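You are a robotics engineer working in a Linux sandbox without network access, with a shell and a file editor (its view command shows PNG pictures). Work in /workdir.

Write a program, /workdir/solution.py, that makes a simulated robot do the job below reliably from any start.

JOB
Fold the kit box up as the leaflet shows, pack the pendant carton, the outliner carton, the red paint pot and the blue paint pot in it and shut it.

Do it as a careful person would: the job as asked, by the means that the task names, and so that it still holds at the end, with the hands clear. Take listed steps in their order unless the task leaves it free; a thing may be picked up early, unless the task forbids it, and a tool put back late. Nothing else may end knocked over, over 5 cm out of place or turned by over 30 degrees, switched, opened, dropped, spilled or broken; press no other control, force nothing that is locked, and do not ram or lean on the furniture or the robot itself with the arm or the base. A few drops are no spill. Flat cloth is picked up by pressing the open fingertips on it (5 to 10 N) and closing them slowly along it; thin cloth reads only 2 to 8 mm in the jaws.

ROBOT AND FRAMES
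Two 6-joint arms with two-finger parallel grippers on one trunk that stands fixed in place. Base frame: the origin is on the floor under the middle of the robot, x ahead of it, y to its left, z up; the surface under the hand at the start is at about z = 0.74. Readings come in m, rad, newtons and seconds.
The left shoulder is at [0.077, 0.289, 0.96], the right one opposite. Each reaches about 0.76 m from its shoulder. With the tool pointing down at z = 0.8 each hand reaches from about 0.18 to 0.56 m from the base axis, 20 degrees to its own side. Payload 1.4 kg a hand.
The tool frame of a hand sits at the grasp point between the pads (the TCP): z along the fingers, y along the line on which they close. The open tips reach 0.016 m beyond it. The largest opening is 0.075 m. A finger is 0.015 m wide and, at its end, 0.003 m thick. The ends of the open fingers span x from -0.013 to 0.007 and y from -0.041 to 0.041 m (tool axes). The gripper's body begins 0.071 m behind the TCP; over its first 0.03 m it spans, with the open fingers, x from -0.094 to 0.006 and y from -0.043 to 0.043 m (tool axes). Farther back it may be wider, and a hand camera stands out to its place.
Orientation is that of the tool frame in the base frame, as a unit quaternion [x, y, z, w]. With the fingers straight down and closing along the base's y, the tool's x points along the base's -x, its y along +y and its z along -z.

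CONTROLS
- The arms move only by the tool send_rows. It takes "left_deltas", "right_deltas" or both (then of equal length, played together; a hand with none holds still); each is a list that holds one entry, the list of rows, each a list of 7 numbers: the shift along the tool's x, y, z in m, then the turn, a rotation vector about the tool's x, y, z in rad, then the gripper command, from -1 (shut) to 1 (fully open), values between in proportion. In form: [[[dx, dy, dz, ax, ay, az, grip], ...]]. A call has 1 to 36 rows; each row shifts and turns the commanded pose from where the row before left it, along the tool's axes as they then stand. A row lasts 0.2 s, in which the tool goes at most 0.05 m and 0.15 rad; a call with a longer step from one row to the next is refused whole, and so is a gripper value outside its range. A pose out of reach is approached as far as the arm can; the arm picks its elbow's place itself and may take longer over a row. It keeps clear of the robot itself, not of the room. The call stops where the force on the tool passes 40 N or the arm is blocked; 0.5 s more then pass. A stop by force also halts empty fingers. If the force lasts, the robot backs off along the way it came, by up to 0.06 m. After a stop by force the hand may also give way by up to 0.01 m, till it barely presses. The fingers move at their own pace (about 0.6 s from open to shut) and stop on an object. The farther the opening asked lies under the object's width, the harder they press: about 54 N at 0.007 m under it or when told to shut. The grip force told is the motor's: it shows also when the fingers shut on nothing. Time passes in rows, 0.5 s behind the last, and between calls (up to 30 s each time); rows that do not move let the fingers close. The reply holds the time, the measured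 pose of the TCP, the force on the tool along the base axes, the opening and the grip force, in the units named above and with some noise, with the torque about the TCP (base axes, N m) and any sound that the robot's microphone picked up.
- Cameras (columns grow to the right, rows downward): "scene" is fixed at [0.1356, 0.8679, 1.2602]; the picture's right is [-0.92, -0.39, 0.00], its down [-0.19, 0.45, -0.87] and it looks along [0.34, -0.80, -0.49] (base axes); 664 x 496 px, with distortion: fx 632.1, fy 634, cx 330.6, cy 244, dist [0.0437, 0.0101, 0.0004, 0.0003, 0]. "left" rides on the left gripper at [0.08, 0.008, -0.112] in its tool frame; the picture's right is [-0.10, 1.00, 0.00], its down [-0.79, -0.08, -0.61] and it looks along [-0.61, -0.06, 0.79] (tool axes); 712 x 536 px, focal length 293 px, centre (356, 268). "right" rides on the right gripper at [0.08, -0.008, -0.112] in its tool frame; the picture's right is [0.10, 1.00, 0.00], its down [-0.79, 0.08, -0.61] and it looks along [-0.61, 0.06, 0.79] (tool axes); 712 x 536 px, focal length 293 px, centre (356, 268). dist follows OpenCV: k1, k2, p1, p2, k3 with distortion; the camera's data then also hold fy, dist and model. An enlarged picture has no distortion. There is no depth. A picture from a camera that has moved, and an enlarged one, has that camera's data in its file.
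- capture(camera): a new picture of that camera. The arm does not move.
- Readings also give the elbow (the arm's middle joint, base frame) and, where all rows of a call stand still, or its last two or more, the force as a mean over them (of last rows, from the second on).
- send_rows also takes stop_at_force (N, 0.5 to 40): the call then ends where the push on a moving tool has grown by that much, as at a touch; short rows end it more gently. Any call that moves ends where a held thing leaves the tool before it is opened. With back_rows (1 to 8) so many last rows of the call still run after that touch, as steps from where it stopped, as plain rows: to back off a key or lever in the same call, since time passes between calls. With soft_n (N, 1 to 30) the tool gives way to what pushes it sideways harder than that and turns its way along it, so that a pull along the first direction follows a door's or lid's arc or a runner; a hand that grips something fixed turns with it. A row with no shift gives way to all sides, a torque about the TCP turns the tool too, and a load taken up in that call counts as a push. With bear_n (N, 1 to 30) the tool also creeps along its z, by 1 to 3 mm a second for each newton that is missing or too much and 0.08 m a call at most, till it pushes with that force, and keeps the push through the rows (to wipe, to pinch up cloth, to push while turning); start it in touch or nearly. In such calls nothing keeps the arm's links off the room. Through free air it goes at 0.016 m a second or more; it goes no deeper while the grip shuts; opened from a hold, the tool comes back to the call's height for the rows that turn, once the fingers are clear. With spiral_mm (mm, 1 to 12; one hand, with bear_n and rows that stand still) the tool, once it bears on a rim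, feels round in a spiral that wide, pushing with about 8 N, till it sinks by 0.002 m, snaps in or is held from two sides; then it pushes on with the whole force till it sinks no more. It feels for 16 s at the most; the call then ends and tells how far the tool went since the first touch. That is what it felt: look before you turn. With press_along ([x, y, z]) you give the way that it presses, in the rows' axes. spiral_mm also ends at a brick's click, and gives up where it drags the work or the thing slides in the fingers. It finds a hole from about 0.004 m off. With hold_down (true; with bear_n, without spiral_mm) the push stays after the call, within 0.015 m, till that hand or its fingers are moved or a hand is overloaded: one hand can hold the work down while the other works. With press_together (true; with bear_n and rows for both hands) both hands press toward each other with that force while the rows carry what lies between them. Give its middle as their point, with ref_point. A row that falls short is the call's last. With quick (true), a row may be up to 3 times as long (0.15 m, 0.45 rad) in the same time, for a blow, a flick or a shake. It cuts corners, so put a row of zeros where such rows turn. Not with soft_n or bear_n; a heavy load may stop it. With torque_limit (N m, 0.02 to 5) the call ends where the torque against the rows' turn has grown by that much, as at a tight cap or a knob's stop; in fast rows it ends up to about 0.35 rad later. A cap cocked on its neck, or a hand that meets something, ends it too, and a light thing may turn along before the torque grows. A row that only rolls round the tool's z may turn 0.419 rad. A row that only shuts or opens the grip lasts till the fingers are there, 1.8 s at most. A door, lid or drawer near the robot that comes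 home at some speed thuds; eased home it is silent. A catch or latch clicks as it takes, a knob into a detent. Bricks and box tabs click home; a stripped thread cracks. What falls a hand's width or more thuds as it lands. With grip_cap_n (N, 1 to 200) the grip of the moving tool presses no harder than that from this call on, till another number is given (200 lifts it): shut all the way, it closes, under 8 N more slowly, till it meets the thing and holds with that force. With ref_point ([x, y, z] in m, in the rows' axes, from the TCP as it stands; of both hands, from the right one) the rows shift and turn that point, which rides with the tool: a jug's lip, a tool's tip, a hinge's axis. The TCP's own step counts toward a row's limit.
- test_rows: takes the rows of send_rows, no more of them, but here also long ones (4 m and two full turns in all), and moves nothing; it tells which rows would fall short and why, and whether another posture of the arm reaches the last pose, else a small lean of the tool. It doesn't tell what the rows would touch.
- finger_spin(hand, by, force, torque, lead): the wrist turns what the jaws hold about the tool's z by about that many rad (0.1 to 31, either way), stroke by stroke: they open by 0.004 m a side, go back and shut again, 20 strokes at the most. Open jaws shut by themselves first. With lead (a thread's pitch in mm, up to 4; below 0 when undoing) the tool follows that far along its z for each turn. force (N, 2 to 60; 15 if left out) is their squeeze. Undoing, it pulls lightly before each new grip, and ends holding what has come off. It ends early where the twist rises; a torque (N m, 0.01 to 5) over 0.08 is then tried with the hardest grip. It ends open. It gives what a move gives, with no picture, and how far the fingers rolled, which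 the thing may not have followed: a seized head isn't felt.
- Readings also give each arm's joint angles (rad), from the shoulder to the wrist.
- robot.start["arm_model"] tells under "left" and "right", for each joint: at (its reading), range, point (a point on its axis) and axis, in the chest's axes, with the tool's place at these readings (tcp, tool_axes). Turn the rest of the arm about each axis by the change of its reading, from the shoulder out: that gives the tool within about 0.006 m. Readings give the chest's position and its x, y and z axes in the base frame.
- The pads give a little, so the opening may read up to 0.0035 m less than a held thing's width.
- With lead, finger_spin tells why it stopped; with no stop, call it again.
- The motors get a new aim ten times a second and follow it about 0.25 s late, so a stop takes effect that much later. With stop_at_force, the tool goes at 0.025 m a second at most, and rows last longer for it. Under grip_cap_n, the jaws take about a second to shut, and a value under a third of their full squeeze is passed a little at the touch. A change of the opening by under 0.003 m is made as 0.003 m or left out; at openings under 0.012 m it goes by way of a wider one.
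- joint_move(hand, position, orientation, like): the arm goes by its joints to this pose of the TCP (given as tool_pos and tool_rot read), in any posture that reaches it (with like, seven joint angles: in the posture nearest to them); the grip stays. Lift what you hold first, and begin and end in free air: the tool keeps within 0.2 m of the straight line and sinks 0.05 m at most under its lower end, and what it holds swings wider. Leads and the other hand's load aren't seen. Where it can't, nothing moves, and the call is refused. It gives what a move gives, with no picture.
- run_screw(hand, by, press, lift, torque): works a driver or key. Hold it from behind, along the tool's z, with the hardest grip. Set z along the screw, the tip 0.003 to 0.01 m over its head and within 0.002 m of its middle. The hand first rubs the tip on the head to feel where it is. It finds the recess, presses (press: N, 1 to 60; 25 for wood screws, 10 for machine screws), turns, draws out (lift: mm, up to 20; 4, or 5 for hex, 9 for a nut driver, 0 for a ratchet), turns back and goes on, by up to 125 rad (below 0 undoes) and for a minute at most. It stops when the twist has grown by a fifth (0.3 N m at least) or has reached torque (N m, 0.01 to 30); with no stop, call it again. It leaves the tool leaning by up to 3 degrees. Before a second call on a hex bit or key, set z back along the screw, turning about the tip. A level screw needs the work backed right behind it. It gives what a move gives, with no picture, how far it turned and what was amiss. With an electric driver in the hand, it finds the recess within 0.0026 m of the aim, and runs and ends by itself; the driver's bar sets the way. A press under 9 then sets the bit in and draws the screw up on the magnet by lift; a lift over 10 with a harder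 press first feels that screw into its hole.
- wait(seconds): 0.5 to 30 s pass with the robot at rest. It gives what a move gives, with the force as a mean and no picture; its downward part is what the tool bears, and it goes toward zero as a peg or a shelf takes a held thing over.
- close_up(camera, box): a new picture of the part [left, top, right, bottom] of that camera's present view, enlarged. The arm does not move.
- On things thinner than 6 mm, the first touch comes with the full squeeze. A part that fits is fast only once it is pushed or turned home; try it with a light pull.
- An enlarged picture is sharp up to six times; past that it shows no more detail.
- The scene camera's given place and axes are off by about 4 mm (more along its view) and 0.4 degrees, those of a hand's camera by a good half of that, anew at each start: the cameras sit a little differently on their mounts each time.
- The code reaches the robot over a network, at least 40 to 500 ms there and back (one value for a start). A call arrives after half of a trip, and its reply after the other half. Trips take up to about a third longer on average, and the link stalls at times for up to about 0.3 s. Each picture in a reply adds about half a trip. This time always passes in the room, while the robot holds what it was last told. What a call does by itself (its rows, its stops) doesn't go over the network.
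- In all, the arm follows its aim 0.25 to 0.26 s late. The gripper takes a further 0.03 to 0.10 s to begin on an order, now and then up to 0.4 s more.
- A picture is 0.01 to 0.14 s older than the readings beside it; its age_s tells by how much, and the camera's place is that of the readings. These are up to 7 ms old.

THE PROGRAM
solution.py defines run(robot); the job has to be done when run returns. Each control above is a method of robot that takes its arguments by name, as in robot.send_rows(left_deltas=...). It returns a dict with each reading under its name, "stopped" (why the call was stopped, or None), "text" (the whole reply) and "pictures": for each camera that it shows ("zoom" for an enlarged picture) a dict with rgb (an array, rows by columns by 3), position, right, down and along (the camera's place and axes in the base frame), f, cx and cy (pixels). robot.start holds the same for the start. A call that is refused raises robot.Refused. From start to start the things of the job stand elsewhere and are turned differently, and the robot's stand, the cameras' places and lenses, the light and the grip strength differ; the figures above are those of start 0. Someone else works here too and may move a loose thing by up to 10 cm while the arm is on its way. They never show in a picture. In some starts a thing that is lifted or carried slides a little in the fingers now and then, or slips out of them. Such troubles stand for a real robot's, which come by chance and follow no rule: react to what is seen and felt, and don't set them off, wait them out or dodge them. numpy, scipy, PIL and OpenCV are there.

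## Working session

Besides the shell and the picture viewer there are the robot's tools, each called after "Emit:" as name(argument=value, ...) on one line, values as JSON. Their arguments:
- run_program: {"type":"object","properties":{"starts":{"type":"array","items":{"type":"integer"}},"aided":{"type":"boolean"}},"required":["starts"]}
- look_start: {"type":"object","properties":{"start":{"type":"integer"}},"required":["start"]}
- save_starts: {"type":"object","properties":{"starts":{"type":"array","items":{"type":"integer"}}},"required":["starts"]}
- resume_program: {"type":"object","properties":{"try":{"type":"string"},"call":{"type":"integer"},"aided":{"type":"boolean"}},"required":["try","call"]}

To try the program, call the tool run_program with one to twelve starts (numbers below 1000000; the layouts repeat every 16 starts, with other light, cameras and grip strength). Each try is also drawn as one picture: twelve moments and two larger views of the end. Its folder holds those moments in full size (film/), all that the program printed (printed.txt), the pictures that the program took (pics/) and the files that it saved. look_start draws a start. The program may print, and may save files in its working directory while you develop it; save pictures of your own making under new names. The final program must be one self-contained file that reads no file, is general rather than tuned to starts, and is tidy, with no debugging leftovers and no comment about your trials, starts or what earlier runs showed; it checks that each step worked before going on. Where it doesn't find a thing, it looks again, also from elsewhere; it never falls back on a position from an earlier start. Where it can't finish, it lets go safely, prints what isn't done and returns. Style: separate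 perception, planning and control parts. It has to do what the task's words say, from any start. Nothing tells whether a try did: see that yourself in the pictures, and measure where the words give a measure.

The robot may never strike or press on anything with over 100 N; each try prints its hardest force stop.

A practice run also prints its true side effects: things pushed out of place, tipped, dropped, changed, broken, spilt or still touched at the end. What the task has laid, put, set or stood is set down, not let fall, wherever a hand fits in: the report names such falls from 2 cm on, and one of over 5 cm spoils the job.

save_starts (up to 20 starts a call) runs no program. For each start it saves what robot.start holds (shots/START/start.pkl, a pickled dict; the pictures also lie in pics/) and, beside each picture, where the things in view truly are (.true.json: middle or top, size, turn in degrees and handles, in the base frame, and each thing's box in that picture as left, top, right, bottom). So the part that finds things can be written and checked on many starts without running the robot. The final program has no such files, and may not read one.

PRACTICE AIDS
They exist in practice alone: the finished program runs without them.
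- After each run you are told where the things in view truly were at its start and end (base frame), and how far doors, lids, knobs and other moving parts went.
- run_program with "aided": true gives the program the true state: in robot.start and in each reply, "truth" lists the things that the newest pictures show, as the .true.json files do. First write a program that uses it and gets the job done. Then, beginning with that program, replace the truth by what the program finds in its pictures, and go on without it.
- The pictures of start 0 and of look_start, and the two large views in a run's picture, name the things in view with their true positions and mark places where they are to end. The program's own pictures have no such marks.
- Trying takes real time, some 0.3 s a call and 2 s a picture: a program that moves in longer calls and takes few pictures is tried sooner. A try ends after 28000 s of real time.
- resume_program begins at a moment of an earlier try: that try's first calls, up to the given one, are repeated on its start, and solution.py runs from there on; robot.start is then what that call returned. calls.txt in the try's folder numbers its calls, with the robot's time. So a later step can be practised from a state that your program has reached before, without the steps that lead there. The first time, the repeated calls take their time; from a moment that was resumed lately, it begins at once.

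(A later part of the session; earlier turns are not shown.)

```bash
cd /workdir && cat src/a_geometry.py src/b_models.py
```

```text
"""Fold a mailer box from its flat blank, pack four things in it and shut it.

Lengths are in millimetres, forces in newtons, joint angles in radians, all other angles in degrees.
The parts: geometry, models (box, arm), perception, planning, control, and the job itself.
"""
import itertools
from dataclasses import dataclass, field, replace

import cv2
import numpy as np
from scipy.spatial.transform import Rotation

# ======================================================================================
# Geometry
# ======================================================================================

X, Y, Z = np.eye(3)
DOWN = np.diag([-1.0, 1.0, -1.0])  # fingers down, closing along y


class Trouble(Exception):
    """A step of the job could not be done."""


def vec(*values):
    return np.array(values, float)


def unit(v):
    return v / np.linalg.norm(v, axis=-1, keepdims=True)


def sind(degrees):
    return np.sin(np.radians(degrees))


def cosd(degrees):
    return np.cos(np.radians(degrees))


def exp_rot(v):
    """Rotation matrices of rotation vectors, for any leading shape."""
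    v = np.asarray(v, float)
    return Rotation.from_rotvec(v.reshape(-1, 3)).as_matrix().reshape(v.shape + (3,))


def log_rot(R):
    return Rotation.from_matrix(R.reshape(-1, 3, 3)).as_rotvec().reshape(R.shape[:-1])


def turn(axis, degrees):
    return exp_rot(np.radians(np.asarray(degrees, float))[..., None] * axis)


def apply(R, v):
    return np.einsum("...ij,...j->...i", R, v)


def transposed(R):
    return np.swapaxes(R, -1, -2)


def tool_turn(yaw, lean_x=0.0, lean_y=0.0):
    """The tool pointing down, turned by yaw, its upper end leaning toward +x and +y."""
    return exp_rot(np.radians([-lean_y, lean_x, 0.0])) @ turn(Z, yaw) @ DOWN


def inside_polygon(polygon, points):
    a = np.asarray(polygon, float)
    b = np.roll(a, -1, 0)
    x, y = points[:, :1], points[:, 1:2]
    with np.errstate(divide="ignore", invalid="ignore"):
        crossing = (b[:, 0] - a[:, 0]) * (y - a[:, 1]) / (b[:, 1] - a[:, 1]) + a[:, 0]
    return (((a[:, 1] > y) != (b[:, 1] > y)) & (x < crossing)).sum(1) % 2 == 1


def block_distance(points, low, high):
    """Signed distance of points from an axis-aligned block."""
    out = np.maximum(low - points, points - high)
    return np.linalg.norm(np.maximum(out, 0), axis=-1) + np.minimum(out.max(-1), 0)


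# ======================================================================================
# Model of the box
# ======================================================================================
# Box frame: origin on the table under the middle of the base, y toward the lid, z up.

CARD = 3.0  # thickness
TABLE = 740.0  # the arms' errors are reckoned so that the table is at this height


@dataclass
class Panel:
    parent: str
    pivot: tuple  # a point of its crease, in the flat blank
    axis: tuple  # direction of its crease
    outline: list


def mirrored(outline):
    return [(-x, y) for x, y in outline[::-1]]


def make_panels():
    def whole(half):
        return half + mirrored(half)

    panels = {
        "base": Panel("", (0, 0), (1, 0), whole([(76.5, -81.5), (76.5, 81.5)])),
        "front": Panel("base", (0, -81.5), (-1, 0), whole([(77.5, -134.5), (77.5, -81.5)])),
        "top": Panel("front", (0, -134.5), (-1, 0), whole([(73.5, -141.3), (73.5, -134.5)])),
        "inner": Panel("top", (0, -141.3), (-1, 0),
                       whole([(24, -191), (25.5, -194), (58, -194), (59.5, -191), (70.5, -191), (73.5, -141.3)])),
        "back": Panel("base", (0, 81.5), (1, 0), whole([(76.5, 81.5), (76.5, 134.5)])),
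        "lid": Panel("back", (0, 134.5), (1, 0), whole([(72.3, 134.5), (72.3, 288)])),
        "flap": Panel("lid", (0, 288), (1, 0), whole([(67, 288), (56, 331)])),
    }
    side = [(76.5, -78.2), (129.5, -78.2), (129.5, 78.2), (76.5, 78.2)]
    ear = [(79.7, 78.2), (127.7, 78.2), (127.7, 119), (118, 137), (79.7, 137)]
    wing = [(72, 138.5), (81, 140), (90, 146), (99, 156), (108, 170), (117, 189), (117, 262), (72, 279)]
    for sign, mark, placed in ((1, "+", list), (-1, "-", mirrored)):
        panels["side" + mark] = Panel("base", (76.5 * sign, 0), (0, -sign), placed(side))
        panels["back ear" + mark] = Panel("side" + mark, (0, 78.2), (1, 0), placed(ear))
        panels["front ear" + mark] = Panel("side" + mark, (0, -78.2), (-1, 0),
                                           placed([(x, -y) for x, y in ear[::-1]]))
        panels["wing" + mark] = Panel("lid", (72 * sign, 0), (0, -sign), placed(wing))
    return panels


PANELS = make_panels()
CREASES = list(PANELS)[1:]
PIVOTS, AXES = (np.array([vec(*getattr(PANELS[name], key), 0) for name in CREASES]) for key in ("pivot", "axis"))


def family(name):
    """A panel and all that hang on it."""
    return [name] + [n for child, panel in PANELS.items() if panel.parent == name for n in family(child)]


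def rest_angle(folded_to):
    """The angle that a crease springs back to after it was held for a while."""
    return 0.6 * folded_to


@dataclass
class Box:
    R: np.ndarray
    origin: np.ndarray
    angles: dict = field(default_factory=lambda: dict.fromkeys(PANELS, 0.0))

    def at(self, x, y, z):
        return self.origin + self.R @ vec(x, y, z)

    def local(self, points):
        return (points - self.origin) @ self.R

    def folded(self, angles):
        return replace(self, angles={**self.angles, **angles})

    @property
    def yaw(self):
        return np.degrees(np.arctan2(self.R[1, 0], self.R[0, 0]))

    def moved(self, x, y, yaw):
        return replace(self, R=turn(Z, yaw), origin=vec(x, y, self.origin[2]))

    def toward(self, other, share):
        """The box on its way to the place of another."""
        x, y, _ = self.origin + share * (other.origin - self.origin)
        return self.moved(x, y, self.yaw + share * ((other.yaw - self.yaw + 180) % 360 - 180))

    def frames(self):
        """For each panel, the map (R, t) from the flat blank's mid-plane to the room."""
        frames = {"base": (self.R, self.at(0, 0, CARD / 2))}
        for name, fold, pivot in zip(CREASES, turn(AXES, [self.angles[name] for name in CREASES]), PIVOTS):
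            R, t = frames[PANELS[name].parent]
            frames[name] = (R @ fold, R @ (pivot - fold @ pivot) + t)
        return frames

    def hinges(self):
        """A point of each crease, and the direction of each."""
        R, t = (np.array(each)[1:] for each in zip(*self.frames().values()))
        return apply(R, PIVOTS) + t, apply(R, AXES)

    def point(self, name, x, y, z=0.0):
        """Where a point of the flat blank is now."""
        R, t = self.frames()[name]
        return R @ vec(x, y, z) + t

    def crease(self, name):
        """A point of a panel's crease, its direction, the way out of the parent, the parent's normal."""
        panel = PANELS[name]
        R, t = self.frames()[panel.parent]
        axis, normal = R @ vec(*panel.axis, 0), R[:, 2]
        return R @ vec(*panel.pivot, 0) + t, axis, np.cross(normal, axis), normal

    def distance(self, points, ignore=()):
        """Distance of points from the panels that are off the table."""
        nearest = np.full(points.shape[:-1], 999.0)
        for name, (R, t) in self.frames().items():
            outline = np.array(PANELS[name].outline, float)
            if name not in ignore and self.local(outline @ R[:, :2].T + t)[:, 2].max() > 2 * CARD:
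                low, high = vec(*outline.min(0), -CARD / 2), vec(*outline.max(0), CARD / 2)
                nearest = np.minimum(nearest, block_distance((points - t) @ R, low, high))
        return nearest


# ======================================================================================
# Model of an arm
# ======================================================================================

HANDS = ("left", "right")
MOVING_JOINTS = [0, 1, 3, 4, 5, 6]  # the third of the seven readings never changes
STIFFNESS = vec(80, 80, 80, 10, 10, 10) * 1e3  # N mm / rad
DEAD_BAND = vec(0.007, 0.018, 0.013, 0.012, 0.011, 0.013)  # lag that the joints' friction causes
GIVE = vec(0.8, 0.8, 0.9, 7, 7, 5) * 1e-6  # rad / N mm that the motors do not read
MAX_OPENING = 75.0
TIP = vec(0, 0, 15.5)  # end of the shut fingers in the tool frame


def fingertip(side, opening, edge=0.0):
    """End of the pad of one finger (side +1 or -1) in the tool frame."""
    return TIP + vec(edge, side * opening / 2, 0)


def hand_spheres(opening):
    """Spheres (x, y, z, radius) in the tool frame that stand for the hand, the fingers' ends first."""
    spheres = []
    for height, thickness, back, count in ((1, 3, -6, 2), (12, 4.5, -17, 3), (25, 6, -30, 4), (42, 12, -50, 5),
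                                           (58, 19, -70, 5), (70, 23, -85, 5)):
        radius = thickness / 2
        for x, side in itertools.product(np.linspace(6 - radius, back, count), (1, -1)):
            spheres.append((x, side * (opening / 2 + radius), TIP[2] - height, radius))
    spheres += [(x, y, -84, 20) for x in (-78, -44, -10) for y in (-26, 0, 26)]
    spheres += [(x, side * (opening / 2 + 10), -86, 16) for x in (-80, -8) for side in (1, -1)]
    spheres += [(-44, 0, z, 34) for z in (-115, -145, -178)] + [(-82, 0, -108, 20)]
    spheres += [(x, 0, -120, 12) for x in (10, 32, 54)] + [(86, 0, -114, 25)]
    return np.array(spheres)


FINGER_ENDS = 10  # so many of the first spheres may touch the work


class Arm:
    """Kinematics in closed form, with this arm's own errors as far as they have been measured."""

    MOUNT, SHOULDER, UPPER, FOREARM, WRIST = vec(60, -300, 960), 20.0, 264.0, vec(-60, 245), 74.0
    TOOL = vec(44, 0, 166.3)
    ZERO_TURN = np.array([[1.0, 0, 0], [0, 0, 1], [0, -1, 0]])
    # The errors: lasting and posture-bound offsets of the joints, shift and droop of the mount,
    # shift and turn of the camera on the hand.
    LASTING, LOCAL, SHIFT, DROOP, LENS, LENS_TURN = (slice(a, b) for a, b in zip((0, 6, 12, 15, 16, 19), (6, 12, 15, 16, 19, 22)))
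    ERROR_SPREAD = np.r_[np.radians([0.6, 0.8, 0.8, 2.5, 2.5, 2.5] + [0.22] * 6), [25] * 3, 0.012, [2.5] * 3, [0.005] * 3]

    def __init__(self, name, start):
        self.name = name
        self.mirror = vec(1, -1 if name == "left" else 1, 1)
        model = start["arm_model"][name]
        self.limits = np.array(model["range"])[MOVING_JOINTS].T
        self.limits[0, 2] = 0.45  # keeps the elbow bent
        self.start_joints = np.array(model["at"])[MOVING_JOINTS]
        self.errors = np.zeros(len(self.ERROR_SPREAD))
        p, R = self.pose(self.start_joints)
        picture = start["pictures"][name]
        self.lens = R.T @ (np.array(picture["position"]) * 1e3 - p)
        self.lens_turn = R.T @ camera_axes(picture)
        self.focal, self.centre = picture["f"], vec(picture["cx"], picture["cy"])

    def chain(self, q):
        """Axes of the joints, a point on each, and the tool's pose, as the motors read them."""
        q = np.asarray(q, float)
        R = exp_rot(q[..., :1] * Z)
        at = self.MOUNT + 0 * q[..., :3]
        axes, points = [R[..., 2]], [at]
        links = (self.SHOULDER * X, self.UPPER * Z, self.FOREARM[0] * X + self.FOREARM[1] * Z, self.WRIST * Z, 0 * X)
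        for joint, (axis, link) in enumerate(zip((Y, Y, Y, X, Y), links), 1):
            at = at + R @ link
            axes.append(R @ axis)
            points.append(at)
            R = R @ exp_rot(q[..., joint, None] * axis)
        R = R @ self.ZERO_TURN
        m = self.mirror
        return (np.stack(axes, -2) * m * m[1], np.stack(points, -2) * m, (at + R @ self.TOOL) * m,
                R * np.outer(m, m))

    def pose(self, q):
        return self.chain(q)[2:]

    def joints(self, p, R):
        """Joint readings for a pose of the tool; nan where it is too far."""
        R = R * np.outer(self.mirror, self.mirror)
        wrist = p * self.mirror - R @ self.TOOL - self.MOUNT
        q1 = np.arctan2(wrist[..., 1], wrist[..., 0])
        Q = exp_rot(-q1[..., None] * Z) @ R @ self.ZERO_TURN.T
        q5 = np.arccos(np.clip(Q[..., 1, 1], -1, 1))
        q6 = np.arctan2(Q[..., 1, 0], -Q[..., 1, 2])
        pitch = np.arctan2(Q[..., 0, 1], Q[..., 2, 1]) % (2 * np.pi)
        out = np.hypot(wrist[..., 0], wrist[..., 1]) - self.SHOULDER - self.WRIST * np.sin(pitch)
        up = wrist[..., 2] - self.WRIST * np.cos(pitch)
        forearm = np.linalg.norm(self.FOREARM)
        with np.errstate(invalid="ignore"):
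            bend = np.arccos((out ** 2 + up ** 2 - self.UPPER ** 2 - forearm ** 2) / (2 * self.UPPER * forearm))
        q2 = np.arctan2(out, up) - np.arctan2(forearm * np.sin(bend), self.UPPER + forearm * np.cos(bend))
        q3 = bend - np.arctan2(*self.FOREARM)
        return np.stack([q1, q2, q3, pitch - q2 - q3, q5, q6], -1)

    def torques(self, q, force, point):
        """Joint torques with which a point of the tool exerts a force."""
        axes, points, p, R = self.chain(q)
        arms = (p + apply(R, point))[..., None, :] - points
        return (axes * np.cross(arms, np.asarray(force)[..., None, :])).sum(-1)

    def dead_band(self, q):
        """The lag from friction, which grows with the load on shoulder and elbow."""
        points = self.chain(q)[1]
        stretch = np.clip((np.linalg.norm((points[4] - points[0])[:2]) - 350) / 130, -1, 1)
        return DEAD_BAND * (1 + stretch * vec(0, 0.45, 0.3, 0, 0, 0))

    def misreading(self, q, errors):
        return errors[..., self.LASTING] + errors[..., self.LOCAL] + GIVE * self.torques(q, -14.0 * Z, vec(-44, 0, -100))

    def mounting(self, errors):
        """The turn and the shift that take the arm from where it is told to stand to where it stands."""
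        droop, mount = exp_rot(errors[..., self.DROOP] * Y), self.MOUNT * self.mirror
        return droop, mount - droop @ mount + errors[..., self.SHIFT]

    def true_pose(self, q, errors=None):
        errors = self.errors if errors is None else errors
        (p, R), (droop, shift) = self.pose(q + self.misreading(q, errors)), self.mounting(errors)
        return apply(droop, p) + shift, droop @ R

    def true_joints(self, p, R):
        """Joint readings at which the tool truly has this pose."""
        droop, shift = self.mounting(self.errors)
        true = self.joints((p - shift) @ droop, droop.T @ R)
        return true - self.misreading(np.nan_to_num(true) - self.errors[self.LASTING], self.errors)

    def lens_pose(self, errors):
        """The camera in the tool frame."""
        return self.lens + errors[..., self.LENS], exp_rot(errors[..., self.LENS_TURN]) @ self.lens_turn

    def camera_pose(self, q, errors=None):
        errors = self.errors if errors is None else errors
        (p, R), (lens, lens_turn) = self.true_pose(q, errors), self.lens_pose(errors)
        return p + apply(R, lens), R @ lens_turn

    def margin(self, q):
        """Distance from the nearest joint limit; negative beyond it."""
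        return np.nan_to_num(np.minimum(q - self.limits[0], self.limits[1] - q), nan=-9.0).min(-1)

    def spheres(self, q, opening):
        """Middles and radii of the spheres that stand for hand and arm."""
        axes, points, p, R = self.chain(np.nan_to_num(q) + self.errors[self.LASTING])
        hand = hand_spheres(opening)
        middles = [p[..., None, :] + hand[:, :3] @ transposed(R)]
        elbow, wrist = points[..., 2:3, :], points[..., 3:4, :]
        middles.append(points[..., 4:5, :] - 62 * self.mirror[1] * axes[..., 4:5, :])
        middles.append(wrist + (elbow - wrist) * np.linspace(0, 1, 5)[:, None])
        droop, shift = self.mounting(self.errors)
        return np.concatenate(middles, -2) @ droop.T + shift, np.r_[hand[:, 3], 42, 42, 40, 40, 40, 44]


def camera_axes(picture):
    return Rotation.from_matrix(np.array([picture["right"], picture["down"], picture["along"]]).T).as_matrix()
```

```bash
cd /workdir && cat src/c_perception.py
```

```text
# ======================================================================================
# Perception
# ======================================================================================

BEAM_FRONT, BEAM_TOP = 168.0, 858.0  # the beam that carries the arms
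COARSE = 4  # pixels to one pixel of a coarse picture


def block_points(xs, ys, zs):
    return np.array(list(itertools.product(xs, ys, zs)), float)


def hand_hulls(opening):
    """Sets of points in the tool frame whose hulls cover what the camera sees of its own hand."""
    def section(side, height, back, thickness):
        return block_points((6, back), (side * opening / 2, side * (opening / 2 + thickness)), (TIP[2] - height,))

    sections = (0, -7, 3), (25, -28, 6), (48, -52, 15), (74, -88, 25)
    wide = opening / 2 + 24
    return ([np.vstack([section(side, *a), section(side, *b)]) for side in (1, -1) for a, b in zip(sections, sections[1:])]
            + [block_points((-94, 6), (-wide, wide), (-57, -70)), block_points((-94, 6), (-45, 45), (-70, -92)),
               block_points((-75, -8), (-34, 34), (-90, -150))])


@dataclass
class Camera:
    eye: np.ndarray
    axes: np.ndarray
    focal: float
    centre: np.ndarray

    def local(self, points):
        return (points - self.eye) @ self.axes

    def project(self, points):
        local = self.local(points)
        return local[..., :2] / np.maximum(local[..., 2:], 12.0) * self.focal + self.centre

    def onto_level(self, pixels, z):
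        rays = np.column_stack([(pixels - self.centre) / self.focal, np.ones(len(pixels))]) @ self.axes.T
        return self.eye + rays * (z - self.eye[2]) / np.minimum(rays[:, 2:], -1e-3)

    def canvas(self, shrink=1):
        return np.zeros((round(2 * self.centre[1] / shrink), round(2 * self.centre[0] / shrink)), np.uint8)

    def cover(self, hulls, shrink=1):
        """Mask of the pixels that the hulls of sets of points cover."""
        mask = self.canvas(shrink)
        for points in hulls:
            if self.local(points)[:, 2].max() > 20:
                cv2.fillConvexPoly(mask, cv2.convexHull(np.int32(self.project(points) / shrink)), 1)
        return mask


def look_up(image, pixels, outside=0.0):
    """The image's values at pixels (an array of rows of them)."""
    return cv2.remap(image, np.float32(pixels), None, cv2.INTER_LINEAR, borderValue=(outside,) * 3)


def brownness(rgb):
    red, green, blue = np.moveaxis(rgb, -1, 0)
    return np.minimum(red - blue, 1.9 * (green - blue)) / (red + blue + 12)


class View:
    """A picture of a hand's camera, and what its colours tell."""

    def __init__(self, arm, q, opening, picture, obstacles=()):
        self.arm, self.q, self.opening = arm, q, opening
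        camera = self.camera()
        p, R = arm.true_pose(q)
        own = [p + hull @ R.T for hull in hand_hulls(opening)]
        beam = block_points(np.linspace(-100, BEAM_FRONT - 8, 4), np.linspace(-430, 430, 12), (775, BEAM_TOP))
        self.free = np.float32(1 - cv2.dilate(camera.cover([*own, beam, *obstacles]), np.ones((17, 17), np.uint8)))
        body = picture["rgb"][-110:-10, 290:420].mean((0, 1))  # the hand's body has no colour
        self.rgb = cv2.GaussianBlur(np.float32(picture["rgb"] * (body.mean() / body)), (0, 0), 0.7)
        self.brown = brownness(cv2.GaussianBlur(self.rgb, (0, 0), 1.5))
        self.card = np.clip((self.brown - 0.15) / 0.07, -1, 1) * self.free
        red = self.rgb[..., 0]
        filled = cv2.morphologyEx(red, cv2.MORPH_CLOSE, np.ones((13, 13), np.uint8))
        self.flutes = cv2.GaussianBlur(np.maximum((filled - red) / (filled + 10) - 0.12, 0), (0, 0), 1.2) * self.free

    def camera(self, errors=None):
        return Camera(*self.arm.camera_pose(self.q, errors), self.arm.focal, self.arm.centre)


# --- The box's edges as a camera sees them ---------------------------------------------

class Rims:
    """Points along the outlines of all panels, in the flat blank."""

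    STEP = 4.0

    def __init__(self):
        rows = []
        for index, panel in enumerate(PANELS.values()):
            corners = np.array(panel.outline, float)
            for a, b in zip(corners, np.roll(corners, -1, 0)):
                count, along = max(int(np.linalg.norm(b - a) / self.STEP), 1), unit(b - a)
                rows += [(*a + (b - a) * k / count, along[1], -along[0], index, k > 0) for k in range(count)]
        rows = np.array(rows)
        self.points, self.outward, self.panel, self.straight = rows[:, :2], rows[:, 2:4], np.int32(rows[:, 4]), rows[:, 5] > 0
        beyond = self.points + self.outward
        cut = ~np.any([inside_polygon(panel.outline, beyond) for panel in PANELS.values()], 0)
        self.fluted = cut & self.straight & (np.abs(self.outward[:, 0]) > 0.8)  # these cuts show the dark flutes
        self.starts = np.flatnonzero(np.diff(self.panel)) + 1
        self.low, self.high = (np.array([end(panel.outline, 0) for panel in PANELS.values()]) for end in (np.min, np.max))
        self.hangs_on = np.array([[name in family(crease) for crease in CREASES] for name in PANELS])[self.panel]

    def of(self, names):
        return self.hangs_on[:, [CREASES.index(name) for name in names]].any(1)


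RIMS = Rims()


class Outline:
    """The rims of a box in a camera's picture."""

    def __init__(self, box, camera):
        self.box, self.camera = box, camera
        self.turns, self.shifts = (np.array(each) for each in zip(*box.frames().values()))
        R = self.turns[RIMS.panel]
        self.middle = apply(R[..., :2], RIMS.points) + self.shifts[RIMS.panel]
        self.outward, self.normal = apply(R[..., :2], RIMS.outward), R[..., 2]
        self.toward = unit(camera.eye - self.middle)
        self.facing = (self.toward * self.outward).sum(1)

    def mask(self, shrink):
        mask = self.camera.canvas(shrink)
        for face in (CARD / 2, -CARD / 2):
            pixels = np.clip(self.camera.project(self.middle + face * self.normal), -9e3, 9e3)
            for polygon in np.split(np.int32(((pixels + 0.5) / shrink - 0.5) * 16), RIMS.starts):
                cv2.fillPoly(mask, [polygon], 1, shift=4)
        return mask

    def marks(self, points, chosen):
        """For chosen points: index, place, pixel, outward normal in the picture, pixels a mm along the rim."""
        index = np.flatnonzero(chosen & (self.camera.local(points)[:, 2] > 40))
        points, project = points[index], self.camera.project
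        pixels = project(points)
        along = project(points + np.cross(self.normal[index], self.outward[index])) - pixels
        normals = unit(along[:, ::-1] * (1, -1) + 1e-9)
        normals *= np.sign(((pixels - project(self.middle[index] - 3 * self.outward[index])) * normals).sum(1))[:, None]
        return index, points, pixels, normals, along

    def borders(self):
        """Marks on the rims that border on the background."""
        side = -np.sign((self.toward * self.normal).sum(1) * self.facing)
        marks = self.marks(self.middle + CARD / 2 * side[:, None] * self.normal, RIMS.straight)
        beyond = (marks[2][:, None] + vec(4, 8)[:, None] * marks[3][:, None] - 0.5) / 2
        clear = look_up(np.float32(self.mask(2)), beyond, 1.0).max(1) < 0.5
        return [each[clear] for each in marks]

    def flutes(self):
        """Marks on the fluted cuts that show."""
        marks = self.marks(self.middle, RIMS.fluted & (self.facing > 0.3))
        point = (marks[1][None] + 0.6 * self.outward[marks[0]] - self.shifts[:, None]) @ self.turns
        eye = (self.camera.eye - self.shifts)[:, None] @ self.turns
        crossed = point[..., 2] * eye[..., 2] < 0
        hit = (point + (eye - point) * (point[..., 2] / np.where(crossed, point[..., 2] - eye[..., 2], 1))[..., None])[..., :2]
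        blocked = crossed & (hit > RIMS.low[:, None] - 1).all(-1) & (hit < RIMS.high[:, None] + 1).all(-1)
        blocked[RIMS.panel[marks[0]], np.arange(len(marks[0]))] = False
        return [each[~blocked.any(0)] for each in marks]


def sweep_across(image, pixels, normals, along, offsets):
    """The image's values across rims, each averaged over a flute's period along its rim."""
    across = pixels[:, None] + offsets[:, None] * normals[:, None]
    return np.mean([look_up(image, across + step * along[:, None]) for step in (-2.8, -0.9, 0.9, 2.8)], 0)


def strongest(strength, offsets, radius):
    """For each row, the offset of the peak and its height. Near peaks are preferred."""
    rows = np.arange(len(strength))[:, None]
    peak = np.argmax(strength * np.exp(-0.5 * (offsets / radius) ** 2), 1)[:, None]
    near = np.clip(peak + np.arange(-3, 4), 0, len(offsets) - 1)
    weights = np.maximum(strength[rows, near] - 0.5 * strength[rows, peak], 0) + 1e-9
    return (offsets[near] * weights).sum(1) / weights.sum(1), strength[rows, peak][:, 0]


def find_borders(view, marks, radius):
    """How far along their normals the card ends; nan where it doesn't."""
    offsets = np.arange(-radius - 3, radius + 3.1, 0.5)
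    brown = brownness(sweep_across(view.rgb, *marks[2:], offsets))
    free = sweep_across(view.free, *marks[2:], offsets) > 0.99
    fall = (brown[:, :-6] - brown[:, 6:]) * ((brown[:, :-6] > 0.14) & (brown[:, 6:] < 0.17) & free[:, :-6] & free[:, 6:])
    offset, strength = strongest(fall, offsets[3:-3], radius)
    return np.where(strength > 0.1, offset, np.nan)


def find_flutes(view, marks, radius):
    offsets = np.arange(-radius, radius + 0.1, 0.5)
    offset, strength = strongest(sweep_across(view.flutes, *marks[2:], offsets), offsets, radius)
    return np.where(strength > 0.05, offset, np.nan)


def in_sight(free, marks):
    if not len(marks[0]):
        return marks
    seen = look_up(free, marks[2][:, None] * free.shape[1] / 712 + vec(-1, 1)[:, None] * marks[3][:, None]).min(1) > 0.99
    return [each[seen] for each in marks]


def agreement(view, box, camera):
    """How well a box explains a picture, roughly in mm^2."""
    outline = Outline(box, camera)
    if not hasattr(view, "coarse"):
        view.coarse = cv2.resize(view.card, None, fx=1 / COARSE, fy=1 / COARSE, interpolation=cv2.INTER_AREA)
        view.near_flutes = cv2.dilate(cv2.GaussianBlur(view.flutes, (0, 0), 1.5), np.ones((5, 5), np.uint8))
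    pixel = COARSE * np.linalg.norm(camera.eye - box.origin) / camera.focal
    marks = in_sight(view.free, outline.flutes())
    dark = look_up(view.near_flutes, marks[2][None])[0] if len(marks[0]) else np.zeros(0)
    return (outline.mask(COARSE) * view.coarse).sum() * pixel ** 2 + 30 * np.clip((dark - 0.04) / 0.04, -1, 1).sum()


def find_fingertips(view):
    """Pairs of a point of the tool and its pixel, for those open fingertips that stand out clearly."""
    camera, (p, R) = view.camera(), view.arm.true_pose(view.q)
    light, found = np.log(view.rgb.mean(-1) + 8), []
    shifts = np.stack(np.meshgrid(*[np.arange(-14, 14.1, 0.25)] * 2), -1)
    for side in (1, -1) if view.opening > 30 else ():
        def pixel(thickness, height, x=6.0):
            return camera.project(p + R @ (TIP + vec(x, side * (view.opening / 2 + thickness), -height)))

        def contrast(marks, outward):
            return np.mean([np.minimum(look_up(light, mark + shifts + outward) - look_up(light, mark + shifts - outward), 0.9)
                            for mark in marks], 0)

        across = unit(pixel(1, 0) - pixel(0, 0))
        heights = (3, 5, 7, 9, 11)
        edges = np.array([contrast([pixel(0, 0, x) for x in (3, 1, -1, -3, -5)], -across),
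                          contrast([pixel(3 + 0.12 * height, height) for height in heights], across),
                          contrast([pixel(thickness, 0) for thickness in (1, 1.5, 2)], vec(0, -1))])
        best = np.argmax(np.maximum(edges, 0).prod(0))
        if edges.reshape(3, -1)[:, best].min() > 0.15:
            found.append((TIP + vec(6, side * (view.opening / 2 + 1.5), 0), pixel(1.5, 0) + shifts.reshape(-1, 2)[best]))
    return found


class Tracker:
    """Kalman filter over the box's place, the angles of its creases and the errors of both arms."""

    PLACE, ANGLES = np.arange(3), 3 + np.arange(len(CREASES))
    ERRORS = {name: 3 + len(CREASES) + i * len(Arm.ERROR_SPREAD) + np.arange(len(Arm.ERROR_SPREAD)) for i, name in enumerate(HANDS)}

    def __init__(self, arms):
        self.arms = arms
        spread = np.r_[np.ones(3), np.full(len(CREASES), 0.2), Arm.ERROR_SPREAD, Arm.ERROR_SPREAD]
        self.state, self.covariance = np.zeros(len(spread)), np.diag(spread ** 2)
        for name, arm in arms.items():  # the readings are about right in front of each shoulder
            place = vec(350, -300, 850) * arm.mirror
            q = arm.joints(place, DOWN)
            slopes = np.zeros((3, len(spread)))
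            slopes[:, self.ERRORS[name]] = self.camera_slopes(lambda errors: arm.true_pose(q, errors), arm.errors)[:3]
            self.adopt(*self.solve(self.state, slopes, place - 3 * Z - arm.true_pose(q)[0], 1 / vec(3, 3, 8) ** 2))

    def adopt(self, state, covariance):
        self.state, self.covariance = state, covariance
        for name, arm in self.arms.items():
            arm.errors = state[self.ERRORS[name]]

    def box(self, state=None):
        state = self.state if state is None else state
        return Box(turn(Z, state[2]), vec(*state[:2], TABLE), dict(zip(["base"] + CREASES, [0.0, *state[self.ANGLES]])))

    def reset(self, index, values, spread):
        state, covariance = self.state.copy(), self.covariance.copy()
        covariance[index], covariance[:, index] = 0, 0
        state[index], covariance[index, index] = values, np.square(spread)
        self.adopt(state, covariance)

    def forget_posture(self, hand):
        self.reset(self.ERRORS[hand][Arm.LOCAL], 0, Arm.ERROR_SPREAD[Arm.LOCAL])

    def expect(self, box, shift=8.0, swivel=3.0):
        """The box has been handled, and should now be like this."""
        angles = np.array([box.angles[name] for name in CREASES])
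        self.reset(self.PLACE, (*box.origin[:2], box.yaw), (shift, shift, swivel))
        self.reset(self.ANGLES, angles, np.interp(angles, (4, 20), (0.4, 3.0)))

    @staticmethod
    def camera_slopes(pose, errors):
        """How a pose shifts and turns with each of the arm's errors."""
        p, R = pose(errors + np.vstack([np.zeros(len(errors)), np.diag(Arm.ERROR_SPREAD * 1e-3)]))
        return (np.column_stack([p[1:] - p[0], log_rot(R[1:] @ R[0].T)]) / (Arm.ERROR_SPREAD[:, None] * 1e-3)).T

    def solve(self, state, slopes, misses, weights):
        """The state and its covariance after measurements that miss their values at this state."""
        inverse = np.linalg.inv(self.covariance)
        covariance = np.linalg.inv(inverse + slopes.T @ (slopes * weights[:, None]))
        return state + covariance @ (slopes.T @ (weights * misses) + inverse @ (self.state - state)), covariance

    def slopes(self, outline, marks, hand, camera_slopes):
        """How the marks move along their normals with each part of the state, and how far they may be off."""
        index, points, _, normals, _ = marks
        camera, box = outline.camera, outline.box
        local = camera.local(points)
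        scale = camera.focal / local[:, 2]
        pull = np.column_stack([normals, -(normals * local[:, :2]).sum(1) / local[:, 2]]) * scale[:, None] @ camera.axes.T
        moment = np.cross(points, pull)
        pivots, axes = box.hinges()
        slopes = np.zeros((len(index), len(self.state)))
        slopes[:, :2] = pull[:, :2]
        slopes[:, 2] = np.radians(moment[:, 2] - np.cross(box.origin, pull)[:, 2])
        slopes[:, self.ANGLES] = np.radians(moment @ axes.T - pull @ np.cross(axes, pivots).T) * RIMS.hangs_on[index]
        slopes[:, self.ERRORS[hand]] = -np.column_stack([pull, moment - np.cross(camera.eye, pull)]) @ camera_slopes
        return slopes, 0.8 + 0.7 * scale

    def fit(self, view, state, radii, ignored=()):
        """Fits the state to a picture, searching ever closer. Also gives the marks and whether each was met."""
        hand, covariance = view.arm.name, self.covariance
        for radius in radii:
            errors = state[self.ERRORS[hand]]
            outline = Outline(self.box(state), view.camera(errors))
            camera_slopes = self.camera_slopes(lambda e: view.arm.camera_pose(view.q, e), errors)
            parts = []
            for marks, find, doubt in ((outline.borders(), find_borders, 1.0), (outline.flutes(), find_flutes, 2.5)):
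                marks = in_sight(view.free, [each[~RIMS.of(ignored)[marks[0]]] for each in marks])
                if len(marks[0]) and (find is find_borders or radius <= 8):
                    slopes, noise = self.slopes(outline, marks, hand, camera_slopes)
                    parts.append((marks[0], slopes, doubt * noise, find(view, marks, radius), np.full(len(noise), find is find_borders)))
            if not parts:
                return state, covariance, np.zeros(0, int), np.zeros(0, bool), np.zeros(0, bool)
            index, slopes, noise, misses, border = (np.concatenate(each) for each in zip(*parts))
            found, misses, better = ~np.isnan(misses), np.nan_to_num(misses), state
            for width in (1.0, 0.5, 0.25, 0.25):
                left = misses - slopes @ (better - state)
                weights = found / (1 + (left / (width * radius + 0.5)) ** 2) ** 2 / (noise * max(radius / 4, 1)) ** 2
                better, covariance = self.solve(state, slopes, misses, weights)
            state = better
        return state, covariance, index, found & (np.abs(left) < noise), border

    def see_fingertips(self, view):
        """Tells where the camera sits on the hand."""
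        arm = view.arm
        for point, pixel in find_fingertips(view):
            def project(errors):
                return Camera(*arm.lens_pose(errors), arm.focal, arm.centre).project(point)

            slopes = np.zeros((2, len(self.state)))
            slopes[:, self.ERRORS[arm.name]] = np.array([project(arm.errors + step) - project(arm.errors)
                                                         for step in np.diag(Arm.ERROR_SPREAD * 1e-3)]).T / (Arm.ERROR_SPREAD * 1e-3)
            miss = pixel - project(arm.errors)
            if miss @ np.linalg.solve(slopes @ self.covariance @ slopes.T + np.eye(2), miss) < 20:
                self.adopt(*self.solve(self.state, slopes, miss, np.ones(2)))

    def scan(self, view, state, loose):
        """The angles, out of those that the loose creases may have, that explain the picture best."""
        box, camera = self.box(state), view.camera(state[self.ERRORS[view.arm.name]])
        options = [dict(zip(loose, angles)) for angles in itertools.product(*loose.values())]
        return max(options, key=lambda angles: agreement(view, box.folded(angles), camera)
                   - 0.3 * sum(abs(angle - box.angles[name]) for name, angle in angles.items()))

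    def see(self, view, loose=(), radius=24):
        """Takes a picture in, if the box can be fitted to it. loose is a list of groups of creases,
        each with the angles that it may have."""
        self.forget_posture(view.arm.name)
        self.see_fingertips(view)
        before, names = (self.state, self.covariance), [name for group in loose for name in group]
        state = self.fit(view, self.state, [r for r in (45, 32, 24, 16, 10, 6) if r <= radius], names)[0]
        for group in loose:
            for name, angle in self.scan(view, state, group).items():
                state[3 + CREASES.index(name)] = angle
                self.reset(np.array([3 + CREASES.index(name)]), angle, 8.0)
        state, covariance, index, met, border = self.fit(view, state, (8, 5, 4, 3), ())
        self.quality = met[border].sum(), border.sum(), [(met[RIMS.of([n])[index]].sum(), RIMS.of([n])[index].sum()) for n in names]
        good = met[border].sum() >= max(30, 0.6 * border.sum())
        self.adopt(*((state, covariance) if good else before))
        return good


# --- Maps of the table -----------------------------------------------------------------

CELL = 5.0
MAP_LOW, MAP_HIGH = vec(-100, -800), vec(1000, 800)
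MAP_GRID = np.stack(np.meshgrid(*(np.arange(low, high, CELL) for low, high in zip(MAP_LOW, MAP_HIGH)), indexing="ij"), -1)


def level_map(views, z, image_of):
    """The mean of what the views show at each cell of a level plane, and its weight."""
    points = np.dstack([MAP_GRID, np.full(MAP_GRID.shape[:2], z)])
    total, weight = 0.0, 0.0
    for view in views:
        camera = view.camera()
        pixels, depth = camera.project(points), camera.local(points)[..., 2]
        seen = (look_up(view.free, pixels) > 0.99) * (depth > 40) * (400 / np.linalg.norm(points - camera.eye, axis=-1)) ** 3
        total, weight = total + seen * look_up(image_of(view), pixels), weight + seen
    return total / (weight + 1e-6), weight


def place_pattern(maps, points, yaws):
    """Where a pattern of points (x, y, number of the map) finds most in the maps. Gives x, y, yaw and the mean."""
    reach = int(np.linalg.norm(points[:, :2], axis=1).max() / CELL) + 2
    best = (-np.inf,)
    for yaw in yaws:
        cells, total = np.int32(np.round(points[:, :2] @ turn(Z, yaw)[:2, :2].T / CELL)) + reach, 0.0
        for number, image in maps.items():
            pattern = np.zeros((2 * reach + 1,) * 2, np.float32)
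            np.add.at(pattern, tuple(cells[points[:, 2] == number].T), 1 / len(points))
            total = total + cv2.filter2D(np.float32(image), -1, pattern, borderType=cv2.BORDER_CONSTANT)
        best = max(best, (total.max(), *MAP_GRID.reshape(-1, 2)[total.argmax()], yaw))
    return (*best[1:], best[0])


def locate_box(views, box):
    """Searches the whole table for a box that is folded like this one."""
    points = []
    for name, (R, t) in box.moved(0, 0, 0).frames().items():
        grid = block_points(np.arange(-128, 130, 8), np.arange(-192, 332, 8), (0,))
        points.append(grid[inside_polygon(PANELS[name].outline, grid)] @ R.T + t)
    points = np.vstack(points)
    points[:, 2] = np.round((points[:, 2] - TABLE) / 25)
    maps = {level: level_map(views, TABLE + 25 * level, lambda view: view.card)[0] for level in set(points[:, 2])}
    *place, share = place_pattern(maps, points, np.arange(-180, 180, 4))
    return box.moved(*place) if share > 0.25 else None
```

```bash
cd /workdir && sed -n 1,290p src/d_planning.py
```

```text
# ======================================================================================
# Planning
# ======================================================================================

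SIDE_LIMIT = 480.0


@dataclass
class Goal:
    """Where a point of the tool is to go. What is None stays as it is."""
    p: np.ndarray = None
    R: np.ndarray = None
    tip: np.ndarray = None
    grip: float = None
    force: np.ndarray = field(default_factory=lambda: np.zeros(3))
    speed: float = 25.0  # mm a row
    dwell: float = 0.0  # seconds; a crease that is held for a while springs back less


@dataclass
class Room:
    """What is known of the things around the robot."""
    box: Box = None
    items: dict = field(default_factory=dict)
    leaflet: np.ndarray = None  # spheres
    table_z: float = 740.0

    def clearance(self, middles, radii, ignore=(), others=None, working=True):
        """Least gap between spheres and the room. While working, the fingers' ends may touch."""
        first = FINGER_ENDS if working else 0
        middles, radii = middles[..., first:, :], radii[first:]
        gap = np.minimum(middles[..., 2] - self.table_z, SIDE_LIMIT - np.abs(middles[..., 1]))
        gap = np.minimum(gap, np.maximum(middles[..., 0] - BEAM_FRONT, middles[..., 2] - BEAM_TOP) + 10)
        if self.box is not None:
            gap = np.minimum(gap, self.box.distance(middles, ignore))
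        for name, item in self.items.items():
            if name not in ignore:
                gap = np.minimum(gap, item.distance(middles))
        for spheres in (others, self.leaflet):
            if spheres is not None:
                gap = np.minimum(gap, sphere_distance(middles, spheres))
        return (gap - radii).min(-1)


def sphere_distance(points, spheres):
    flat = points.reshape(-1, 3).astype(np.float32) - 500
    middles = spheres[:, :3].astype(np.float32) - 500
    nearest = np.empty(len(flat))
    for i in range(0, len(flat), 4000):
        part = flat[i:i + 4000]
        squared = (part ** 2).sum(1)[:, None] + (middles ** 2).sum(1) - 2 * part @ middles.T
        nearest[i:i + 4000] = (np.sqrt(np.maximum(squared, 0)) - spheres[:, 3]).min(1)
    return nearest.reshape(points.shape[:-1])


def ease(arm, room, p, R, tip, opening, force=None, **around):
    """How freely an arm takes poses: 1 with room to spare, below 0 where it cannot."""
    q = arm.true_joints(p - apply(R, tip), R)
    margin = arm.margin(q)
    reached = margin > 0
    score = np.minimum(margin / 0.2, 1.0)
    if reached.any():
        middles, radii = arm.spheres(q[reached], opening)
        gap = room.clearance(middles, radii, **around)
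        if force is not None:
            pressing = q[reached] + arm.torques(q[reached], force, np.broadcast_to(tip, q.shape[:-1] + (3,))[reached]) / STIFFNESS
            middles = arm.spheres(pressing, opening)[0]
            beam = np.maximum(middles[..., 0] - BEAM_FRONT, middles[..., 2] - BEAM_TOP) - radii
            gap = np.minimum(gap, np.minimum(beam.min(-1) + 10, arm.margin(pressing) * 100))
            bent = pressing - q[reached]  # the robot stops when a joint is too far behind
            gap = np.minimum(gap, (0.42 - np.hypot(bent[:, 1:4].sum(1), bent[:, 4])) * 120)
        score[reached] = np.minimum(score[reached], gap / 12.0)
    return score


def plan_route(arm, room, start, end, opening, **around):
    """Joint angles through which the arm gets from start to end in free air."""
    def gaps(a, b, count):
        q = a[..., None, :] + (b - a)[..., None, :] * np.linspace(0, 1, count)[:, None]
        return room.clearance(*arm.spheres(q, opening), working=False, **around)

    ends = gaps(start, end, 2)
    wanted = np.minimum(30.0, np.minimum(ends[0] - 2 + np.arange(24) * 4.0, ends[1] - 2 + np.arange(24)[::-1] * 4.0))
    if (gaps(start, end, 24) >= wanted).all():
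        return [end]
    random = np.random.default_rng(0)
    vias = start + (end - start) * random.uniform(0, 1, (150, 1))
    vias += random.normal(0, 1, (150, 6)) * vec(0.3, 0.3, 0.3, 0.3, 0.3, 0.4) * random.uniform(0.3, 1.5, (150, 1))
    vias = vias[arm.margin(vias) > 0.1]
    along = np.concatenate([gaps(start + 0 * vias, vias, 12), gaps(vias, end + 0 * vias, 12)], 1)
    length = np.linalg.norm(vias - start, axis=1) + np.linalg.norm(vias - end, axis=1)
    shortfall = np.maximum(wanted - along, 0).max(1)
    return [vias[np.argmin(shortfall + 3 * length)], end]


# --- Folding a panel that lies on the table, with one hand -----------------------------

@dataclass
class Lever:
    """One finger stands on the parent panel; the other takes the panel's edge, and the hand rolls."""
    hand: str
    foot: np.ndarray  # where that finger stands
    axis: np.ndarray
    out: np.ndarray
    side: int  # the finger that stands
    lean: float  # along the crease
    press: float  # holds the blank on the table
    most: float = 0.0  # largest roll

    def turn(self, roll):
        y = -self.side * self.out
        upright = np.stack([np.cross(y, -Z), y, -Z], 1)
        return turn(self.axis, roll) @ turn(self.out, self.lean) @ upright

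    def tip(self, opening):
        return fingertip(self.side, opening, -6.0 * np.sign(round(self.turn(0)[2, 0], 2)))


def plan_lever(arms, room, name, places, inset, press, rolls, others):
    """The best way to lever a panel up; places are offsets along its crease."""
    pivot, axis, out, _ = room.box.crease(name)
    axis, out = unit(axis * (1, 1, 0)), unit(out * (1, 1, 0))
    along = room.box.R[:, :2] @ np.abs(PANELS[name].axis)
    best, best_score = None, -np.inf
    for hand, arm in arms.items():
        levers = [Lever(hand, pivot + CARD / 2 * Z + place * along - inset * out, axis, out, side, lean, press)
                  for place, side, lean in itertools.product(places, (1, -1), (-30, -20, -10, 0, 10, 20, 30))]
        feet = np.array([lever.foot for lever in levers])

        def score(roll, opening, height=0.0):
            return ease(arm, room, feet + height * Z, np.array([lever.turn(roll) for lever in levers]),
                        np.array([lever.tip(opening) for lever in levers]), opening,
                        None if height else -press * Z, ignore=family(name), others=others[hand])

        flat = np.minimum(score(-4, MAX_OPENING), score(-4, MAX_OPENING, 45))
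        for roll, worth in rolls.items():
            total = np.minimum(flat, np.minimum(score(roll, 62), score(roll, 20)))
            total = np.where(total > 0.3, total + worth - 0.004 * np.abs([lever.lean for lever in levers]), total - 9)
            if total.max() > best_score:
                best, best_score = replace(levers[total.argmax()], most=roll), total.max()
    return best, best_score


# --- Folding with two hands: one holds the blank down, the other pushes ------------------

HOLD = 26.0
STANDOFF = 45.0


@dataclass
class Push:
    hand: str
    path: list  # goals; their forces are the expected ones
    holder: Goal
    score: float


def rate_paths(arm, room, paths, **around):
    """For paths of equal length, the ease of the hardest pose of each."""
    score = np.ones(len(paths))
    for goals in zip(*paths):
        alive = np.flatnonzero(score > 0)
        if len(alive):
            p, R, tip = (np.array([getattr(goals[i], key) for i in alive]) for key in ("p", "R", "tip"))
            score[alive] = np.minimum(score[alive], ease(arm, room, p, R, tip, goals[0].grip, **around))
    return score


def swept_spheres(arm, path):
    return np.concatenate([np.column_stack(arm.spheres(arm.true_joints(goal.p - goal.R @ goal.tip, goal.R), goal.grip))
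                           for goal in path])


def downward_turns(yaw_step=30, leans=(-35, -18, 0, 18, 35)):
    """Orientations of a tool that points down, and how far each leans."""
    grid = [(yaw, x, y) for yaw in range(-150, 151, yaw_step) for x in leans for y in leans if np.hypot(x, y) < 40]
    return np.array([tool_turn(*each) for each in grid]), np.array([np.hypot(x, y) for _, x, y in grid])


def lowest_tip(R):
    """The corner of the shut fingers that meets a level surface."""
    return TIP - 6.0 * np.clip(R[..., 2, :1] / 0.05, -1, 1) * X


def plan_hold(arm, room, places, turns_and_leans=None, force=HOLD):
    """The ways in which a hand can press on one of the places. Gives a function that chooses among them."""
    turns, leans = turns_and_leans or downward_turns()
    feet, R = np.repeat(places, len(turns), 0), np.tile(turns, (len(places), 1, 1))
    costs = 0.004 * np.tile(leans, len(places)) + 0.02 * np.repeat(np.arange(len(places)), len(turns))
    scores = np.minimum(ease(arm, room, feet, R, lowest_tip(R), 0, -force * Z),
                        ease(arm, room, feet + STANDOFF * Z, R, lowest_tip(R), 0))
    order = np.argsort(costs - scores)[:min(250, (scores > 0.2).sum())]
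    q = arm.true_joints(feet - apply(R, lowest_tip(R)), R)[order]
    commanded = q + arm.torques(q, -force * Z, TIP) / STIFFNESS  # the robot keeps these poses apart, too
    middles, radii = arm.spheres(np.stack([q, commanded], 1), 0)

    def best(other_spheres, limit):
        if not len(order):
            return Goal(), -np.inf
        gap = ((sphere_distance(middles, other_spheres) - radii).min(-1) + (0, 14)).min(-1)
        total = np.minimum(np.minimum(scores[order], limit), (gap - 5) / 25) - costs[order]
        i = order[total.argmax()]
        return Goal(feet[i], R[i], lowest_tip(R[i])), total.max()

    return best


def plan_push(arms, room, paths, costs, places, ignore):
    """Chooses the pushing hand, one of the paths, and where and how the other hand holds."""
    best = Push("", [], Goal(), -np.inf)
    for hand, other in (HANDS, HANDS[::-1]):
        pushing = rate_paths(arms[hand], room, paths, ignore=ignore)
        if pushing.max() < 0.2:
            continue
        hold = plan_hold(arms[other], room, places)
        for i in np.argsort(costs - pushing)[:8]:
            if pushing[i] > 0:
                holder, score = hold(swept_spheres(arms[hand], paths[i]), pushing[i])
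                if score - costs[i] > best.score:
                    best = Push(hand, paths[i], holder, score - costs[i])
    return best


def overhang(turns, direction, height):
    """How far the shut fingers, at a height over their tips, are ahead of them in a level direction."""
    def ahead(up):
        half, back = np.interp(up, (0, 25, 48, 72), (3, 6, 14, 23)), -7 - up * 0.93
        return (way @ np.array([(x, y, TIP[2] - up) for x in (6, back) for y in (half, -half)]).T).max(1)

    way = transposed(turns) @ direction
    return ahead(height) - ahead(0)


@dataclass
class Stroke:
    """A goal for the shut fingertips, with what their shafts should keep to."""
    goal: Goal
    facing: np.ndarray = None  # level direction in which the card stands
    edge: float = 0.0  # height of the card's edge over the tips
    allowed: float = 0.0  # overhang that does no harm
    weight: float = 0.01  # cost of each mm more


def cheapest_chain(costs, steps):
    """One column of costs for each row, such that the costs and the steps between them are least."""
    total, links = costs[0], []
    for row in costs[1:]:
        options = total[:, None] + steps
        links.append(options.argmin(0))
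        total = options.min(0) + row
    chain = [total.argmin()]
    for link in links[::-1]:
        chain.append(link[chain[-1]])
    return chain[::-1]


def plan_strokes(arms, room, strokes, places, ignore):
    """Chooses the pushing hand, its orientation at each stroke, and where and how the other hand holds."""
    turns, leans = downward_turns(15, (-30, -20, -10, 0, 10, 20, 30))
    quaternions = Rotation.from_matrix(turns).as_quat()
    apart = np.degrees(2 * np.arccos(np.clip(np.abs(quaternions @ quaternions.T), 0, 1)))
    yaw = np.repeat(np.arange(-150, 151, 15), len(turns) // 21)
    steps = np.where((apart < 35) & (np.abs(yaw - yaw[:, None]) < 50), 0.004 * apart + 0.03 * (apart > 1), np.inf)
    points, costs = [], []
    for stroke in strokes:
        over = 0 * leans if stroke.facing is None else overhang(turns, stroke.facing, stroke.edge)
        points.append(stroke.goal.p - np.maximum(over, 0)[:, None] * (0 * X if stroke.facing is None else stroke.facing))
        costs.append(0.002 * leans + stroke.weight * np.maximum(over - stroke.allowed, 0) * (stroke.facing is not None))
    points, costs, rows = np.array(points), np.array(costs), np.arange(len(strokes))
    best = Push("", [], Goal(), -np.inf)
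    for hand, other in (HANDS, HANDS[::-1]):
        free = np.array([ease(arms[hand], room, p, turns, TIP, 0, ignore=ignore) for p in points])
        if free.max(1).min() < 0.2:
            continue
        hold, eased = plan_hold(arms[other], room, places), free
        for _ in range(2):
            chain = cheapest_chain(costs + 1.5 * (1 - eased) ** 2 + 9 * (eased < 0.15), steps)
            path = [replace(stroke.goal, p=p[j], R=turns[j], tip=TIP, grip=0.0)
                    for stroke, p, j in zip(strokes, points, chain)]
            if free[rows, chain].min() < 0:
                break
            holder, score = hold(swept_spheres(arms[hand], path), free[rows, chain].min())
            score -= costs[rows, chain].max()
            if score > best.score:
                best = Push(hand, path, holder, score)
            if holder.p is None or score > 0.55:
                break
            grown = swept_spheres(arms[other], [replace(holder, grip=0.0)]) + (0, 0, 0, 15)
            eased = np.array([ease(arms[hand], room, p, turns, TIP, 0, ignore=ignore, others=grown) for p in points])
    return best
```

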